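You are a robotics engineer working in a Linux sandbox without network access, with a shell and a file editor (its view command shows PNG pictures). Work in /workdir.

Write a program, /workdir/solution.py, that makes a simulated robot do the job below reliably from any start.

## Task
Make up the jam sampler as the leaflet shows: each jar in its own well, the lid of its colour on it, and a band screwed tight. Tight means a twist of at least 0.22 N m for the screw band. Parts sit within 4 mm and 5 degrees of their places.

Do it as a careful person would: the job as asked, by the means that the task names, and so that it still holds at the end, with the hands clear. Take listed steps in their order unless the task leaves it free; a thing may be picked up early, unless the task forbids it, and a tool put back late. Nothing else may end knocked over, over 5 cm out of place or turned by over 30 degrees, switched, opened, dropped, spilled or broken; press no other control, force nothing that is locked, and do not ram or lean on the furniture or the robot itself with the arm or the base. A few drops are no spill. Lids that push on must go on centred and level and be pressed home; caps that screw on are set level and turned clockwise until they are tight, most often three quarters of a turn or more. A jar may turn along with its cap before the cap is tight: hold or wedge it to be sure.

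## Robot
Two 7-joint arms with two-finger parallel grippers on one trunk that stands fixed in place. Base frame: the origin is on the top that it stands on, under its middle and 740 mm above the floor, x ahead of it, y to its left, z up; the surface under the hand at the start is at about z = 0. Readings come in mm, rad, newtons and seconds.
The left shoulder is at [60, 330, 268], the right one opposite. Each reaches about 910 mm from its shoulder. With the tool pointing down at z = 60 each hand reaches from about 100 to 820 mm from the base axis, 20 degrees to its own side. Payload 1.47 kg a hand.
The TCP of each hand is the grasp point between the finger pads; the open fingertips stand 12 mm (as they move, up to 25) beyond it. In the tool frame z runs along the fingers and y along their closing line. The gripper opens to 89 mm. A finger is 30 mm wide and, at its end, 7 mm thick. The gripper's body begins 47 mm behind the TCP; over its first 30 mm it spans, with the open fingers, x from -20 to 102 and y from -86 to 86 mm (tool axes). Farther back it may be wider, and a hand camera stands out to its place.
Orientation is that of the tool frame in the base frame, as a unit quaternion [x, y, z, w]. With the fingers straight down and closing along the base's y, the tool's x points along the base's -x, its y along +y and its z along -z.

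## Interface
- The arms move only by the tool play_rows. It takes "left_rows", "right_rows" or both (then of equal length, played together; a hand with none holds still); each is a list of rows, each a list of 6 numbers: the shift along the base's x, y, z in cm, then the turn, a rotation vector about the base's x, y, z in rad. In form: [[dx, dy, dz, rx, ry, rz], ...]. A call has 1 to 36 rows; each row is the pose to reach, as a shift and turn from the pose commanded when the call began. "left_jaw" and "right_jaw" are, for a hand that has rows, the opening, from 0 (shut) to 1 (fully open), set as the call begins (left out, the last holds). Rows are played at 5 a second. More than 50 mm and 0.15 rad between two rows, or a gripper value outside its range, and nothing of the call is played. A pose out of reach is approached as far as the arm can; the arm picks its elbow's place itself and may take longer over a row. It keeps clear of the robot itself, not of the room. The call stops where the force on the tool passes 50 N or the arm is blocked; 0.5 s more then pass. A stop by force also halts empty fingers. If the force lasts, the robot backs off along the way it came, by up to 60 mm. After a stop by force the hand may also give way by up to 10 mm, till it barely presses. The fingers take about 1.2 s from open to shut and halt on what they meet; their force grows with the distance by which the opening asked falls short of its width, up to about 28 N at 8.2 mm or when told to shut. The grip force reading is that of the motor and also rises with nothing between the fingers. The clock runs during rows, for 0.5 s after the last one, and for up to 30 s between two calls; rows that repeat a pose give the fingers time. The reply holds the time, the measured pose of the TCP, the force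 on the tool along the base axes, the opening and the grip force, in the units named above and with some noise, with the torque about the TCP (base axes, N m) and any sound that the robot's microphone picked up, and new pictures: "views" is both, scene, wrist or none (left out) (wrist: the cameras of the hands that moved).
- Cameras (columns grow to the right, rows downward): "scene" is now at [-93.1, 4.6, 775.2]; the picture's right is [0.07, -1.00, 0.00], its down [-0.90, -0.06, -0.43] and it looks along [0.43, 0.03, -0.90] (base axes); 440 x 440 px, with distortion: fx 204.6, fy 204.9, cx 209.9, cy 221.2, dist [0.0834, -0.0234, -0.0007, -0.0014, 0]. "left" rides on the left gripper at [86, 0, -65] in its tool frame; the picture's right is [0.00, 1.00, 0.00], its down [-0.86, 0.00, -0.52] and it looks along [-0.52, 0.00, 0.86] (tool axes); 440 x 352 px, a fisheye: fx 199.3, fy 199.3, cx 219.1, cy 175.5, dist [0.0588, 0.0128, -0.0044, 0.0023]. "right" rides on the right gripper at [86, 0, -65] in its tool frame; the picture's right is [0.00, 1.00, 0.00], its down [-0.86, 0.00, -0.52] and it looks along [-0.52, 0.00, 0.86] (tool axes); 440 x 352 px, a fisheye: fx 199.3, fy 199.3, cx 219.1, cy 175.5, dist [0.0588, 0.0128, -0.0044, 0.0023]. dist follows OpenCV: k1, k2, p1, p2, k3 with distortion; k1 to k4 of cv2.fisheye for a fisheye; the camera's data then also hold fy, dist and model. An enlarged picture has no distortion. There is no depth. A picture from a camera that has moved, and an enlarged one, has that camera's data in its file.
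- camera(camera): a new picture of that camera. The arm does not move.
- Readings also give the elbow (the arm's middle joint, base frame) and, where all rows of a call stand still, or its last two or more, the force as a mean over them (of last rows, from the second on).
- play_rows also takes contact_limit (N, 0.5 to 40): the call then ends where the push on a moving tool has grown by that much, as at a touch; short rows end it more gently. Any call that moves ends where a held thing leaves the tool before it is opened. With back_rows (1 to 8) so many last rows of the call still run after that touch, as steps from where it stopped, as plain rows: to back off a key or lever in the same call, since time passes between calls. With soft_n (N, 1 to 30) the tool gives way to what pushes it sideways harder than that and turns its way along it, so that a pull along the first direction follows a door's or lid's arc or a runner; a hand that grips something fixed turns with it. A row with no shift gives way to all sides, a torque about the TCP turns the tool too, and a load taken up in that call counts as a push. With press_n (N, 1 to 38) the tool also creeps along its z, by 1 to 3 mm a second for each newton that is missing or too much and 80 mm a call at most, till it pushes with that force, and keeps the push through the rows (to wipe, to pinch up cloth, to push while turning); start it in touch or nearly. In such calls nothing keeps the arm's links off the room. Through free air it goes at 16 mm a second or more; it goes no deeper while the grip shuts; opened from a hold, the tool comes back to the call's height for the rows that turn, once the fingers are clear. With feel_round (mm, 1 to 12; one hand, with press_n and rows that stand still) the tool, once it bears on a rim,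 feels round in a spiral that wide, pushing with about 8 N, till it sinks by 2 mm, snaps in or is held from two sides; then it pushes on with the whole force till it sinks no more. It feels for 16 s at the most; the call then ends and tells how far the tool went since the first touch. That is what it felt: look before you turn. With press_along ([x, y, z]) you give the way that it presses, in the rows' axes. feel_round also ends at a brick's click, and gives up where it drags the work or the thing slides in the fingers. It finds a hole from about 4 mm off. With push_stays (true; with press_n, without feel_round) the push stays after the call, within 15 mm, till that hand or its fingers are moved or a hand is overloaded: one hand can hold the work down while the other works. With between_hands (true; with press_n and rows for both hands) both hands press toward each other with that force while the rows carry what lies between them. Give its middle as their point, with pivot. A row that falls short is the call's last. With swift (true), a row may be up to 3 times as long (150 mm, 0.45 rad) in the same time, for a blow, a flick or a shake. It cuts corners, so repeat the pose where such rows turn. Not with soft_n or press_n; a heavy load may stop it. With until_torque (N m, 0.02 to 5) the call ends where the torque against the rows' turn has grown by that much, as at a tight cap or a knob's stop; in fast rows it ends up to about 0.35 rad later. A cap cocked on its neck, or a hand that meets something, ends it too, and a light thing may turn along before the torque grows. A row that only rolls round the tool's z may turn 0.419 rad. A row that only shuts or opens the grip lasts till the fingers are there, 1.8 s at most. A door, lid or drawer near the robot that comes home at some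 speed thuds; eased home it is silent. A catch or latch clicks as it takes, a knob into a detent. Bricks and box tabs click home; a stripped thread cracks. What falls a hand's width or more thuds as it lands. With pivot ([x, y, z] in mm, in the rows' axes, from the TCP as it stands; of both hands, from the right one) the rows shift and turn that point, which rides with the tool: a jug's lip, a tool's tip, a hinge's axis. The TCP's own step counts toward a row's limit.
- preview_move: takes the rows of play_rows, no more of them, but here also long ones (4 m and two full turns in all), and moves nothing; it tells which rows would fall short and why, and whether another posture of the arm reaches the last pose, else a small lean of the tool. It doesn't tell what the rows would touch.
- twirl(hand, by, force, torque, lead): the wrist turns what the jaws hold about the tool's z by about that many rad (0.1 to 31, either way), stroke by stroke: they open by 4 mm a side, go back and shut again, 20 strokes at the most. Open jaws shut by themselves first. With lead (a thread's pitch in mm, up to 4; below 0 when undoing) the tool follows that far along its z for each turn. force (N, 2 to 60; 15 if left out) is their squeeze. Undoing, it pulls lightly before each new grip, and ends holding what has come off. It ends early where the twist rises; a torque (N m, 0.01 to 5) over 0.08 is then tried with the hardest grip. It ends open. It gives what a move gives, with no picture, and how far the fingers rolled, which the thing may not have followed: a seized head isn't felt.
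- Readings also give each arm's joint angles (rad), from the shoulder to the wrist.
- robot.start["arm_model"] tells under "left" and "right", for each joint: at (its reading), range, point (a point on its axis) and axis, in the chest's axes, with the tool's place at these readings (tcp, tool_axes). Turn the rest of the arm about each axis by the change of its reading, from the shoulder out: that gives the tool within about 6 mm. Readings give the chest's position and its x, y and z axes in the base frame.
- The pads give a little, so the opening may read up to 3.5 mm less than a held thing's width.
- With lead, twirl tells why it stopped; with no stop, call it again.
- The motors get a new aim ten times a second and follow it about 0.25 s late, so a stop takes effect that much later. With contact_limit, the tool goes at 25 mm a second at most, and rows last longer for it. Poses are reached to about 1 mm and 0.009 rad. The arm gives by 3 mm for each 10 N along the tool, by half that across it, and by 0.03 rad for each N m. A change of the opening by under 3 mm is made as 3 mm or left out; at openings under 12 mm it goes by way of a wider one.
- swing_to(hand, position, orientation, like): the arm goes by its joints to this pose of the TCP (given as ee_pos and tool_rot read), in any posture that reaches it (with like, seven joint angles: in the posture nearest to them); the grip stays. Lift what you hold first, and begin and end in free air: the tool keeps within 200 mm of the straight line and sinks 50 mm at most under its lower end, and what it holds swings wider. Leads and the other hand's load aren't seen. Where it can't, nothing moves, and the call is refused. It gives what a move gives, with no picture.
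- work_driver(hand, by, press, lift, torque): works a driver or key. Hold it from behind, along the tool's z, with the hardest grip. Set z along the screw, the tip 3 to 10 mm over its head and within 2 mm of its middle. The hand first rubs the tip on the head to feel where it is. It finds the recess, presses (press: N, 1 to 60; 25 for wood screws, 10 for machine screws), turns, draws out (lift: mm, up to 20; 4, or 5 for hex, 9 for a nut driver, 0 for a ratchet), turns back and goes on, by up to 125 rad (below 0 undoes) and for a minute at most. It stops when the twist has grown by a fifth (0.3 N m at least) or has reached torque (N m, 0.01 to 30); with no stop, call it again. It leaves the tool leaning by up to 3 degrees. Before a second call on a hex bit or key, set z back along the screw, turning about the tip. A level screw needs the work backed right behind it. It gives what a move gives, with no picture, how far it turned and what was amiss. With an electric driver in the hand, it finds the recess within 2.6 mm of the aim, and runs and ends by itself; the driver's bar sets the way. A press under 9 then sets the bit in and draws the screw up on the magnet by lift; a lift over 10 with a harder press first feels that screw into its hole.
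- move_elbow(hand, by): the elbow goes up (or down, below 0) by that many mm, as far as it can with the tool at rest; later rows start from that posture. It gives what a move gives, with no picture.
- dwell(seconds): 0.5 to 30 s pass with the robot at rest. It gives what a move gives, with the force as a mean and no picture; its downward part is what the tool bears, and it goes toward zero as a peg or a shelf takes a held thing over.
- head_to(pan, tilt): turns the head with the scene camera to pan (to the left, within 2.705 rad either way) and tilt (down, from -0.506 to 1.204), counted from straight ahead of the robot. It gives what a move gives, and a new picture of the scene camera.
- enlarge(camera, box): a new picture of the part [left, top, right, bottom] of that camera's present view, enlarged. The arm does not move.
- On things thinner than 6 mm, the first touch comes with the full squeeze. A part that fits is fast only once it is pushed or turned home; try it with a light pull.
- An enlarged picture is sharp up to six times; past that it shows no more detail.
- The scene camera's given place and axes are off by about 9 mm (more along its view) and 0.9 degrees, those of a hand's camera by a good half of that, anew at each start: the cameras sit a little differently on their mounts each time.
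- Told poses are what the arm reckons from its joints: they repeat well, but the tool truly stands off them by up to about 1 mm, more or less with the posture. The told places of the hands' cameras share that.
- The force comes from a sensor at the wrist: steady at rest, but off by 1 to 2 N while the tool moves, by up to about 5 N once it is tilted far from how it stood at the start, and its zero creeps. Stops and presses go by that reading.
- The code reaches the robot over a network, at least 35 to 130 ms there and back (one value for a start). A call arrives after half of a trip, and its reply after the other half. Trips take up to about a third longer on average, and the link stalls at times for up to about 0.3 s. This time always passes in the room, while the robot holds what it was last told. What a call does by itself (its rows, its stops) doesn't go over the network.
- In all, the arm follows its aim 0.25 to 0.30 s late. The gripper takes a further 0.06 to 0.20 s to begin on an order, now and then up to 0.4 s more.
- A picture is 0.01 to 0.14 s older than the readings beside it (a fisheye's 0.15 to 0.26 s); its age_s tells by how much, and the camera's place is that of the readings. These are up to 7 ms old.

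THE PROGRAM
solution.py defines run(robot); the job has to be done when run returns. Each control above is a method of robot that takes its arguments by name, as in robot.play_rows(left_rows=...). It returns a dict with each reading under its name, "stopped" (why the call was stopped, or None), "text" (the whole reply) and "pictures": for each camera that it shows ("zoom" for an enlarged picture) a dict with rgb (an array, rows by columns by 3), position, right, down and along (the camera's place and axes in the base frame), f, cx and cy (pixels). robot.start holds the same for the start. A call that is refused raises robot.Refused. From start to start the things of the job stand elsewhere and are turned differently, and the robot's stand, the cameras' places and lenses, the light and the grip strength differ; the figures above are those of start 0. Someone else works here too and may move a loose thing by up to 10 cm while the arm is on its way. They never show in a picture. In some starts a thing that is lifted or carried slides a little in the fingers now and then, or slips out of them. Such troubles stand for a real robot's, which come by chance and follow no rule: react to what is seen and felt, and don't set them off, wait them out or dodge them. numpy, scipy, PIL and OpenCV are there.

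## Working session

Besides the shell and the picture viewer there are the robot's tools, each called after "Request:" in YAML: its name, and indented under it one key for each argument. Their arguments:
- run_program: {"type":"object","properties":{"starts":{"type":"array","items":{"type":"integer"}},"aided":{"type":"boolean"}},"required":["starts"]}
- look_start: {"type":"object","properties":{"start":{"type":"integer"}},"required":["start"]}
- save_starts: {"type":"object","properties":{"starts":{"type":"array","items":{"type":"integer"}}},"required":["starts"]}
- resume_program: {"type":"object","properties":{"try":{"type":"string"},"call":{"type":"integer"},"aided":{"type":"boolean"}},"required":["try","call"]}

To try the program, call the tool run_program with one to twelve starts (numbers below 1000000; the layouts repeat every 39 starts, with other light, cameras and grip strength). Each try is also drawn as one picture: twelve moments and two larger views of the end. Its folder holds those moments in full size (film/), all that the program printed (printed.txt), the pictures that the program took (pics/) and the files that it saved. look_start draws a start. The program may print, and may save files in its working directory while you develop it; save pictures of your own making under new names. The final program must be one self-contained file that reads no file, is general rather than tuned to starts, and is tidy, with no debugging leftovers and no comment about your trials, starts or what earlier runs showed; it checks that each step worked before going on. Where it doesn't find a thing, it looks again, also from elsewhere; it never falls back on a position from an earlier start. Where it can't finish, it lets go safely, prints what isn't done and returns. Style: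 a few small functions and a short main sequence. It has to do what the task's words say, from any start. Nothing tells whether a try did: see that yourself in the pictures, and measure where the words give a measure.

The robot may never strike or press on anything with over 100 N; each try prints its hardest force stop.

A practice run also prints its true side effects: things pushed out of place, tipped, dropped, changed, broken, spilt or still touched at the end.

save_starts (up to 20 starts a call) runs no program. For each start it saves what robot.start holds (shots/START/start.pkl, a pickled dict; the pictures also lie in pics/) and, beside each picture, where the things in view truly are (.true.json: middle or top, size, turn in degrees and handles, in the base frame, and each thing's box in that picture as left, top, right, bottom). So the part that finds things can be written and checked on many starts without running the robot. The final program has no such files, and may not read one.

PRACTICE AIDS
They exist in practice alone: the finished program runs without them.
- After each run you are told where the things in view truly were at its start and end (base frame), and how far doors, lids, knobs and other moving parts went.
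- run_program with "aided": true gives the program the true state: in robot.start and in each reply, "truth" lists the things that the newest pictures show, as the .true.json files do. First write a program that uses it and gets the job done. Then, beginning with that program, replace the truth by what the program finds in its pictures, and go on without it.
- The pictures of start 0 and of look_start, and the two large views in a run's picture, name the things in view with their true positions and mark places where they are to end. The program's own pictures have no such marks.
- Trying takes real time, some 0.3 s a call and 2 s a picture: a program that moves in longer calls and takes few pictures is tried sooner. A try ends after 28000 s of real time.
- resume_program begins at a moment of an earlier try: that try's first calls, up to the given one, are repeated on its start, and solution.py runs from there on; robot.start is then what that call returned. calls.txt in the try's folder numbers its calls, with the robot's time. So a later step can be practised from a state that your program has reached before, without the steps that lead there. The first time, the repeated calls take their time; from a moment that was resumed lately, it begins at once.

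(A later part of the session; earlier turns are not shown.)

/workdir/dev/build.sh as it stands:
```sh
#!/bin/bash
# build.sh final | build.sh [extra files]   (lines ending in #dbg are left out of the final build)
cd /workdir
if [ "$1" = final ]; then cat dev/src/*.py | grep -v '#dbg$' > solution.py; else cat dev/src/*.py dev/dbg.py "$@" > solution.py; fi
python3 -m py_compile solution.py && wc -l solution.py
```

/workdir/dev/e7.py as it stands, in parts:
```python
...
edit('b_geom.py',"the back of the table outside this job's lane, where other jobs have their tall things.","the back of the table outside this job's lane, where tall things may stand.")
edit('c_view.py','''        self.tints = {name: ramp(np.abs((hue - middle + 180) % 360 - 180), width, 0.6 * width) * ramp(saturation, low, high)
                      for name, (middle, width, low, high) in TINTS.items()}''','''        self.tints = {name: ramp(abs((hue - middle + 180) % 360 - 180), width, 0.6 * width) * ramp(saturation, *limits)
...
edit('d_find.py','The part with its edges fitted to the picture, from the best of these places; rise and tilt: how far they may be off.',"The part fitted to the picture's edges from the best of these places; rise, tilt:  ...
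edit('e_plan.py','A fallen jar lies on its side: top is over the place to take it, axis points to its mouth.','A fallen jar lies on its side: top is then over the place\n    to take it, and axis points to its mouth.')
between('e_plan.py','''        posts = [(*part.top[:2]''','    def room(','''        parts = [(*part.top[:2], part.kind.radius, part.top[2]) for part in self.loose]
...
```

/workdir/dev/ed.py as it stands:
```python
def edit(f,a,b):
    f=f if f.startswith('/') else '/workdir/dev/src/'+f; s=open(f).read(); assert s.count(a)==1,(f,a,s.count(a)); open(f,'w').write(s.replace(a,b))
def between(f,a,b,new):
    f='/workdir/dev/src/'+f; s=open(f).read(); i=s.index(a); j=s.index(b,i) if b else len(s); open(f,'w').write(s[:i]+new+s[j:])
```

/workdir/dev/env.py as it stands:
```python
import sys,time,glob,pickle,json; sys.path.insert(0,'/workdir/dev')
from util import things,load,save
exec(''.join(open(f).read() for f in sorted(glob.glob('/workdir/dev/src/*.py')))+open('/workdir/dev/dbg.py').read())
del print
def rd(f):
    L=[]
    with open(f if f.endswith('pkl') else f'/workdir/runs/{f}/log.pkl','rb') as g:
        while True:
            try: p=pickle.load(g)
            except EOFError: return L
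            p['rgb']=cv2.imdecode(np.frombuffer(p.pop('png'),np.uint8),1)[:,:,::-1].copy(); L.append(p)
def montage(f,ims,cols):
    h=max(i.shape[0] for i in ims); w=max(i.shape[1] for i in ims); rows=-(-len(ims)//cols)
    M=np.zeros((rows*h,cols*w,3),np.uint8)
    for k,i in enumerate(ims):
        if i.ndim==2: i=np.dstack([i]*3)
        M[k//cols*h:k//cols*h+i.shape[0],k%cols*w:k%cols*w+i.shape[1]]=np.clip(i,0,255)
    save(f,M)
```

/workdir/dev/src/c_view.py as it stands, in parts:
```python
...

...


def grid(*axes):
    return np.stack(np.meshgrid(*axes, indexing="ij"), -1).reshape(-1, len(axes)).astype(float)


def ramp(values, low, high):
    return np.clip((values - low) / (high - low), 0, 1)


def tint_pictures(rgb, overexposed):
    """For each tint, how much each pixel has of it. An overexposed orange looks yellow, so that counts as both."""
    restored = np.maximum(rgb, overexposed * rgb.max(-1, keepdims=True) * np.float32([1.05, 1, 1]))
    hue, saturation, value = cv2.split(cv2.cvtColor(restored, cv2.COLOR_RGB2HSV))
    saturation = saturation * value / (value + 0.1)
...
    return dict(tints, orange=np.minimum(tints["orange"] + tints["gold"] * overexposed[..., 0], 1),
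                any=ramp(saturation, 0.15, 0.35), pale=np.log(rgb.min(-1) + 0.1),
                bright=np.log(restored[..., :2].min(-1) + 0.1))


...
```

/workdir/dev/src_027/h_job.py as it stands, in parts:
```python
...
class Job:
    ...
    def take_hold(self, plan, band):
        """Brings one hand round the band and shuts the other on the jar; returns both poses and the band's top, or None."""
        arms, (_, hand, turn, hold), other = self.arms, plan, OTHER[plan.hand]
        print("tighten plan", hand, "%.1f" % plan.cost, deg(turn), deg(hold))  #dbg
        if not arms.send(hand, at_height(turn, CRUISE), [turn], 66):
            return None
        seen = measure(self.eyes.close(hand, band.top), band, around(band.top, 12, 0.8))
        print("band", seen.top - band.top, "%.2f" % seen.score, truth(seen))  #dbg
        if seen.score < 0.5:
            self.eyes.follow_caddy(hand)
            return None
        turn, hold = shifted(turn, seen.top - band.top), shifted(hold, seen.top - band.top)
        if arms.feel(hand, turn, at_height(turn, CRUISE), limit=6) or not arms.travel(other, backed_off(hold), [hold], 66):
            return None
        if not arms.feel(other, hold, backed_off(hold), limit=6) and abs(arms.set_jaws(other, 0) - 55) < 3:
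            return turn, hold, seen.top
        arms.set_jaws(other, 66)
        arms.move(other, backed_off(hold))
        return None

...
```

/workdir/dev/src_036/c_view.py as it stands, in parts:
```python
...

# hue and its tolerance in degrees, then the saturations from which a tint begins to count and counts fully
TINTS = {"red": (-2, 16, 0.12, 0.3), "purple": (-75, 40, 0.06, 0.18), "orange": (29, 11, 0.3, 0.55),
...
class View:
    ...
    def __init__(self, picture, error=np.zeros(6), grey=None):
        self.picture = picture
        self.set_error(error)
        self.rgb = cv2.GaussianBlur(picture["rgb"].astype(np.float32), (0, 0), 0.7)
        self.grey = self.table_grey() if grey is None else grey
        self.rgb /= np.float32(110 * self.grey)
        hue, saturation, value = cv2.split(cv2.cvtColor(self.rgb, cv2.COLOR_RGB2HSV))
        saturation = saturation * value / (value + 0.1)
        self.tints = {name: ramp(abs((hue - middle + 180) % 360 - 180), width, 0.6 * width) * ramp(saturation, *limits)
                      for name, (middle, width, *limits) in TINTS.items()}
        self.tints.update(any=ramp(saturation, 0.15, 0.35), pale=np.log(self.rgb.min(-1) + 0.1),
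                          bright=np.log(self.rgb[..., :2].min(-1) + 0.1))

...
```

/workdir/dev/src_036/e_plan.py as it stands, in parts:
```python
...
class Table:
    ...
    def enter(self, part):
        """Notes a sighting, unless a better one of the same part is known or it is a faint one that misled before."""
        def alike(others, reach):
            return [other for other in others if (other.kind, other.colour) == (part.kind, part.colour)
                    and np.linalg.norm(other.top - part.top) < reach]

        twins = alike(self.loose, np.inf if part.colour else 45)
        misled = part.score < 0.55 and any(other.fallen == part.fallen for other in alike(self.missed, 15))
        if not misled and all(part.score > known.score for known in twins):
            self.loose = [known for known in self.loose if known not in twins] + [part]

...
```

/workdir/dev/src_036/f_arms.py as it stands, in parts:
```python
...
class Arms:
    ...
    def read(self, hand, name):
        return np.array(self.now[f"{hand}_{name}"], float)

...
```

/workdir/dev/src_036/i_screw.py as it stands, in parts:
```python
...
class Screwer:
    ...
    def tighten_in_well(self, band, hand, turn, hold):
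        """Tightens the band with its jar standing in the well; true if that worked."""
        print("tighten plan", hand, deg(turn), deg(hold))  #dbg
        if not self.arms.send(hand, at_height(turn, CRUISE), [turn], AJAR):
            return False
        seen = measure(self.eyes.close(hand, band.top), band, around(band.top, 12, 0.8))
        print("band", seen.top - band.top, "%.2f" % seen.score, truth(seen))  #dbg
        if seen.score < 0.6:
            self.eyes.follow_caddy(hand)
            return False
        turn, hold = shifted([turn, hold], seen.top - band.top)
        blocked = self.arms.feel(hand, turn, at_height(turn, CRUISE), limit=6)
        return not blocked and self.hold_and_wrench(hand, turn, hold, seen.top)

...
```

View /workdir/view/a.png

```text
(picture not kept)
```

```bash
cd /workdir/dev; python3 - <<'E'
from ed import *
between('c_view.py','# hue and its tolerance','def grid','''# the hues in degrees at which a tint begins, is full from, is full to and ends; then the saturations that it needs
TINTS = {"red": ((-22, -12, 9, 15), (0.12, 0.3)), "purple": ((242, 258, 320, 336), (0.06, 0.15)),
         "orange": ((18, 22, 36, 40), (0.3, 0.55)), "green": ((85, 99, 141, 155), (0.1, 0.25)),
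         "gold": ((33, 39, 72, 88), (0.11, 0.25))}


''')
edit('c_view.py','''    tints = {name: ramp(abs((hue - middle + 180) % 360 - 180), width, 0.6 * width) * ramp(saturation, *limits)
             for name, (middle, width, *limits) in TINTS.items()}
''','''    tints = {name: np.float32(np.interp(hue, hues, [0, 1, 1, 0], period=360)) * ramp(saturation, *saturations)
             for name, (hues, saturations) in TINTS.items()}
''')
E
cd ..; (python3 dev/bench.py close as hot bright cold dim; python3 dev/bench.py wide as hot dim) > /tmp/bench.txt 2>&1; cut -c1-600 /tmp/bench.txt | grep -v 'low [0-9]*:1.00\|low [0-9]*:0.[89]'
```

```text
Still running in the background as job /tmp/bash_jobs.1000/26221564fe0c (pid 11007).
```

```bash
cut -c1-600 /tmp/bench.txt | grep -v 'low [0-9]*:1.00\|low [0-9]*:0.[89]'
```

```text
== as
FALSE [(44, 'lid purple [-0.8  2.9 -0. ] False 1.00')]
jar orange   n34 med 0.95 low 32:0.00 94:0.82 92:0.86 93:0.86 105:0.86 22:0.88 24:0.88
lid purple   n32 med 1.00 low 44:0.00 0:1.00 3:1.00 6:1.00 7:1.00 10:1.00 17:1.00
lid red      n32 med 1.00 low 44:0.00 0:1.00 3:1.00 6:1.00 7:1.00 10:1.00 17:1.00
== hot
FALSE [(44, 'lid purple [-0.8  2.9 -0. ] False 1.00')]
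jar orange   n34 med 0.95 low 32:0.00 94:0.82 92:0.84 93:0.86 105:0.86 24:0.88 22:0.89
lid purple   n32 med 1.00 low 44:0.00 0:1.00 3:1.00 6:1.00 7:1.00 10:1.00 17:1.00
lid red      n32 med 1.00 low 44:0.00 0:1.00 3:1.00 6:1.00 7:1.00 10:1.00 17:1.00
== bright
FALSE [(44, 'lid purple [-0.8  2.9 -0. ] False 1.00')]
jar orange   n34 med 0.95 low 32:0.00 94:0.82 92:0.83 105:0.86 24:0.88 93:0.88 0:0.90
lid purple   n32 med 1.00 low 44:0.00 0:1.00 3:1.00 6:1.00 7:1.00 10:1.00 17:1.00
lid red      n32 med 1.00 low 44:0.00 0:1.00 3:1.00 6:1.00 7:1.00 10:1.00 17:1.00
== cold
FALSE [(44, 'lid purple [-0.8  2.9 -0. ] False 1.00')]
jar orange   n34 med 0.95 low 32:0.00 94:0.82 92:0.86 93:0.86 105:0.86 22:0.89 0:0.90
lid purple   n32 med 1.00 low 44:0.00 0:1.00 3:1.00 6:1.00 7:1.00 10:1.00 17:1.00
lid red      n32 med 1.00 low 44:0.00 0:1.00 3:1.00 6:1.00 7:1.00 10:1.00 17:1.00
== dim
FALSE [(44, 'lid purple [-0.8  2.9 -0. ] False 1.00')]
jar orange   n34 med 0.95 low 32:0.00 94:0.81 24:0.84 105:0.84 93:0.85 22:0.89 92:0.90
lid purple   n32 med 1.00 low 44:0.00 0:1.00 3:1.00 6:1.00 7:1.00 10:1.00 17:1.00
lid red      n32 med 1.00 low 44:0.00 0:1.00 3:1.00 6:1.00 7:1.00 10:1.00 17:1.00
== as
FALSE [(25, 'jar purple [335 -34] 0.56'), (94, 'jar red [120 435] 0.76')]
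band None    n156 med 0.78 low 33:0.27 0:0.48 90:0.49 46:0.51 33:0.51 7:0.55 24:0.56
jar green    n39 med 0.80 low 23:0.60 10:0.61 47:0.64 89:0.71 50:0.71 86:0.73 31:0.75
jar orange   n39 med 0.81 low 92:0.64 23:0.66 36:0.67 3:0.69 44:0.72 83:0.73 6:0.75
jar purple   n39 med 0.79 low 25:0.00 3:0.37 23:0.52 26:0.63 46:0.63 38:0.65 93:0.71
jar red      n39 med 0.81 low 94:0.00 28:0.48 0:0.54 10:0.56 93:0.62 33:0.65 31:0.78
lid green    n39 med 0.73 low 26:0.49 52:0.50 38:0.51 50:0.56 22:0.60 25:0.61 17:0.61
lid orange   n39 med 0.72 low 23:0.48 48:0.56 28:0.59 34:0.60 32:0.63 26:0.63 36:0.63
lid purple   n39 med 0.74 low 17:0.27 90:0.36 6:0.44 22:0.51 21:0.56 28:0.59 3:0.64
lid red      n39 med 0.57 low 38:0.37 52:0.37 28:0.44 73:0.48 112:0.50 33:0.50 0:0.51
== hot
FALSE [(25, 'jar purple [335 -34] 0.57'), (94, 'jar red [120 435] 0.76')]
band None    n156 med 0.75 low 33:0.00 0:0.25 0:0.27 74:0.32 92:0.33 90:0.36 7:0.38
jar green    n39 med 0.80 low 23:0.56 47:0.64 10:0.65 89:0.71 50:0.71 31:0.75 73:0.76
jar orange   n39 med 0.81 low 36:0.67 23:0.68 3:0.69 44:0.72 83:0.75 74:0.77 35:0.77
jar purple   n39 med 0.79 low 25:0.00 3:0.36 23:0.51 46:0.57 26:0.63 38:0.67 93:0.68
jar red      n39 med 0.81 low 94:0.00 28:0.49 0:0.56 10:0.60 93:0.65 33:0.69 31:0.78
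lid green    n39 med 0.72 low 52:0.48 26:0.48 50:0.50 22:0.54 38:0.56 24:0.59 94:0.60
lid orange   n39 med 0.75 low 23:0.56 36:0.57 32:0.58 34:0.63 10:0.67 21:0.68 28:0.69
lid purple   n39 med 0.74 low 17:0.28 90:0.32 6:0.48 93:0.54 21:0.54 3:0.59 22:0.62
lid red      n39 med 0.57 low 38:0.35 52:0.36 28:0.43 73:0.46 112:0.48 33:0.48 24:0.49
== dim
FALSE [(25, 'jar purple [335 -34] 0.56'), (94, 'jar red [120 433] 0.76')]
band None    n156 med 0.73 low 33:0.25 90:0.44 46:0.47 33:0.47 24:0.49 0:0.49 36:0.53
jar green    n39 med 0.80 low 86:0.50 47:0.55 23:0.56 10:0.60 50:0.68 89:0.71 31:0.75
jar orange   n39 med 0.80 low 36:0.55 23:0.64 92:0.64 3:0.69 6:0.71 83:0.72 44:0.72
jar purple   n39 med 0.76 low 25:0.00 3:0.31 23:0.35 90:0.36 26:0.47 35:0.48 93:0.56
jar red      n39 med 0.81 low 94:0.00 28:0.48 0:0.51 10:0.56 93:0.57 83:0.59 33:0.67
lid green    n39 med 0.66 low 52:0.41 38:0.45 22:0.47 26:0.47 50:0.48 48:0.53 47:0.54
lid orange   n39 med 0.61 low 17:0.00 86:0.00 34:0.37 23:0.37 33:0.42 48:0.42 28:0.46
lid purple   n39 med 0.66 low 6:0.25 90:0.27 17:0.40 50:0.43 22:0.47 28:0.48 21:0.51
lid red      n39 med 0.45 low 38:0.29 52:0.30 73:0.32 24:0.32 33:0.33 28:0.34 25:0.36
```

```bash
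cd /workdir/dev; python3 - <<'E'
from ed import *
edit('e_plan.py','''        misled = part.score < 0.55 and any(other.fallen == part.fallen for other in alike(self.missed, 15))
        if not misled and all(''','''        misses = sum(other.fallen == part.fallen for other in alike(self.missed, 15))
        if part.score > 0.55 * misses and all(''')
edit('e_plan.py','is known or it is a faint one that misled before.','is known or its like has misled before.')
E
cd ..; awk '/===== tighten purple/{f=1} /===== tighten orange/{f=0} f' runs/036_start32/log.txt | grep -v '^  #' | cut -c1-160 | head; echo; awk '/===== jar orange/{f=1} /Done: orange jar/{f=0} f' runs/036_start32/log.txt | grep -v '^  #' | cut -c1-160 | head -12; echo;  awk '/===== band red/{f=1} /Done: band on the red/{f=0} f' runs/036_start36/log.txt | grep -v '^  #' | cut -c1-160 | head -30; for p in "19 orange" "21 green" "26 purple"; do set -- $p; echo; awk "/===== jar $2/{f=1} /Done: $2 jar/{f=0} f" runs/036_start$1/log.txt | grep -v '^  #' | cut -c1-160 | head -14; done
```

```text
===== tighten purple
tighten plan left [ 297.2 -162.5  100.6    1.5   42. ] [ 272.9 -157.3   56.2  -13.7  -60. ]
band [ 1.2  4.4 -0. ] 0.60 
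locate band red [ 287.3 -242.8   85. ] 1.00 [ 3.4 -1.4 -0. ] [-0. -0.] 0.93 
locate band green [311.5  14.1  85. ] 1.00 [-1.8 -1.9 -0. ] [-0.  0.] 0.85 
follow [ 3.3  4.6 -0. ] [ 290.7 -244.2   85. ] [309.7  12.1  85. ]
tighten plan left [ 299.9 -162.7  100.  -178.5  -48. ] [ 272.9 -157.3   56.2  -13.7  -60. ]
band [-3.2  1.7 -0. ] 0.67 
twist 0.35  
twist 0.47  

===== jar orange
plan left [463.5 196.4  58.  -20.    0. ]
locate jar orange [463.5 196.4  70. ] 0.00 
locate jar orange [463.5 196.4  70. ] 0.00 
===== jar orange
plan left [393.5 235.7  58.   10.    0. ]
locate jar orange [393.5 235.7  70. ] 0.47 [-0.1 -1.2 -0. ] [-0. -0.] 0.97 
gripped [-0.5  0.4 -0. ] 0.78 
held [-0.3  0.4  0.5] [-0.4  0.5] 0.91 
well [ 1.8  1.4 -0. ] 0.96
touch [0.3 0.2 0.2] 
locate jar orange [300.6 -75.   82. ] 0.64 [ 0.3  0.4 -0. ] [-0.  0.] 0.91 

===== band red
plan right [ 470.5 -119.    25.3   40.     0. ]
locate band None [ 470.5 -119.    14. ] 1.00 [-0.6 -0.8 -0. ] [-0. -0.] 1.00 
gripped [ 4.  -4.9 -0. ] 0.39 
===== band red
plan right [ 469.9 -119.8   25.3   70.     0. ]
locate band None [ 469.9 -119.8   14. ] 0.00 
locate band None [ 469.9 -119.8   14. ] 0.03 
locate band None [ 469.9 -119.8   14. ] 0.03 
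===== band red
plan right [ 185.1 -176.1   28.4  200.   -15. ]
locate band None [ 185.3 -176.    14. ] 1.00 [-0.9 -1.4 -0. ] [0. 0.] 1.00 
gripped [ 0.1  0.6 -0. ] 0.93 
held [-0.6  0.3  0.3] [-0.2  0.4] 0.90 
locate lid red [339.9 -69.1  84. ] 0.40 [ 0.5 -0.5 -0. ] [-0. -0.] 0.62 
touch [-0.3 -0.4  5. ] 
placed [-0.9 -0.3  3.6] [ 0. -0.] 0.96 

===== jar orange
plan left [511.8 157.3  58.  -10.    0. ]
locate jar orange [511.8 157.3  70. ] 0.45 [ 0.2 -2.1 -0. ] [-0.  0.] 0.97 
gripped [-4.2 -2.4  0. ] 0.23 
===== jar orange
plan left [512.  155.2  58.  -70.    0. ]
locate jar orange [512.  155.2  70. ] 0.00 
locate jar orange [512.  155.2  70. ] 0.00 
===== jar orange
plan left [441.5 124.2  58.   40.    0. ]
locate jar orange [441.5 124.2  70. ] 0.50 [ 0.1 -0.6 -0. ] [-0. -0.] 0.95 
gripped [-0.2  0.5 -0. ] 0.77 
held [-0.2  1.3  0.6] [0.4 0.4] 0.97 
well [ 0.8  1.4 -0. ] 0.90

===== jar green
plan left [472.7 312.7  58.   -0.    0. ]
locate jar green [472.7 312.7  70. ] 1.00 [-1.5 -3.2 -0. ] [-0.  0.] 0.96 
gripped [-5.9 -0.7 -0. ] 0.31 
===== jar green
plan left [471.2 309.5  58.  -30.    0. ]
locate jar green [471.2 309.5  70. ] 0.00 
locate jar green [471.2 309.5  70. ] 0.00 
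===== jar green
plan left [507.6 379.2  58.   40.    0. ]
locate jar green [507.6 379.2  70. ] 0.89 [ 0.2 -5.5 -0. ] [-0. -0.] 0.95 
gripped [-0.3  0.8 -0. ] 0.95 
held [-1.1 -0.1  0.3] [0.4 0.2] 0.95 
well [-0.6  0.5 -0. ] 0.96

===== jar purple
===== jar purple
plan left [263.4 100.6  58.  -80.    0. ]
locate jar purple [263.4 100.6  70. ] 1.00 [  6.6 -12.3  -0. ] [-0.  0.] 0.95 
===== jar purple
plan left [269.9  88.2  58.  -80.    0. ]
locate jar purple [269.9  88.2  70. ] 1.00 [ 0.   0.2 -0. ] [-0.  0.] 0.96 
gripped [-0.3 -0.4 -0. ] 0.84 
held [-0.2 -0.5  0.3] [0.2 0.5] 0.93 
well [-0.1 -0.9 -0. ] 0.96
touch [-0.5 -0.3  0.1] 
locate jar purple [237.6 -84.8  82. ] 0.16 [-0.8 -0.9 -0. ] [-0.  0.] 0.96 
```

```bash
cd /workdir; cat > dev/t25.py <<'E'
exec(open('/workdir/dev/env.py').read())
L=[p for p in rd('036_start32') if p['tag']=='tighten purple']
montage('/workdir/view/a.png',[p['rgb'] for p in (L[0],L[-1])],2)
E
python3 dev/t25.py; grep -h '^band ' runs/03[56]*/log.txt | sed 's/.*] //' | sort | head -12 | tr '\n' ' '; grep calibrated runs/036_start32/log.txt
```

```text
0.60  0.67  0.72  0.74  0.74  0.75  0.75  0.76  0.76  0.76  0.76  0.79  calibrated left [ 311.7 -119.1    1.5] [-4.7  0.4 -1.3] [-0.3 -0.2  0.1] 0.90
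calibrated right [ 310.  -120.3    1.5] [0.2 2.5 8.3] [-0.3 -0.4 -0.3] 0.94
```

View /workdir/view/a.png

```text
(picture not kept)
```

```bash
cd /workdir/dev; python3 - <<'E'
from ed import *
edit('i_screw.py','        if seen.score < 0.6:','        if seen.score < 0.5:')
E
cd ..; dev/build.sh
```

```text
1518 solution.py
```

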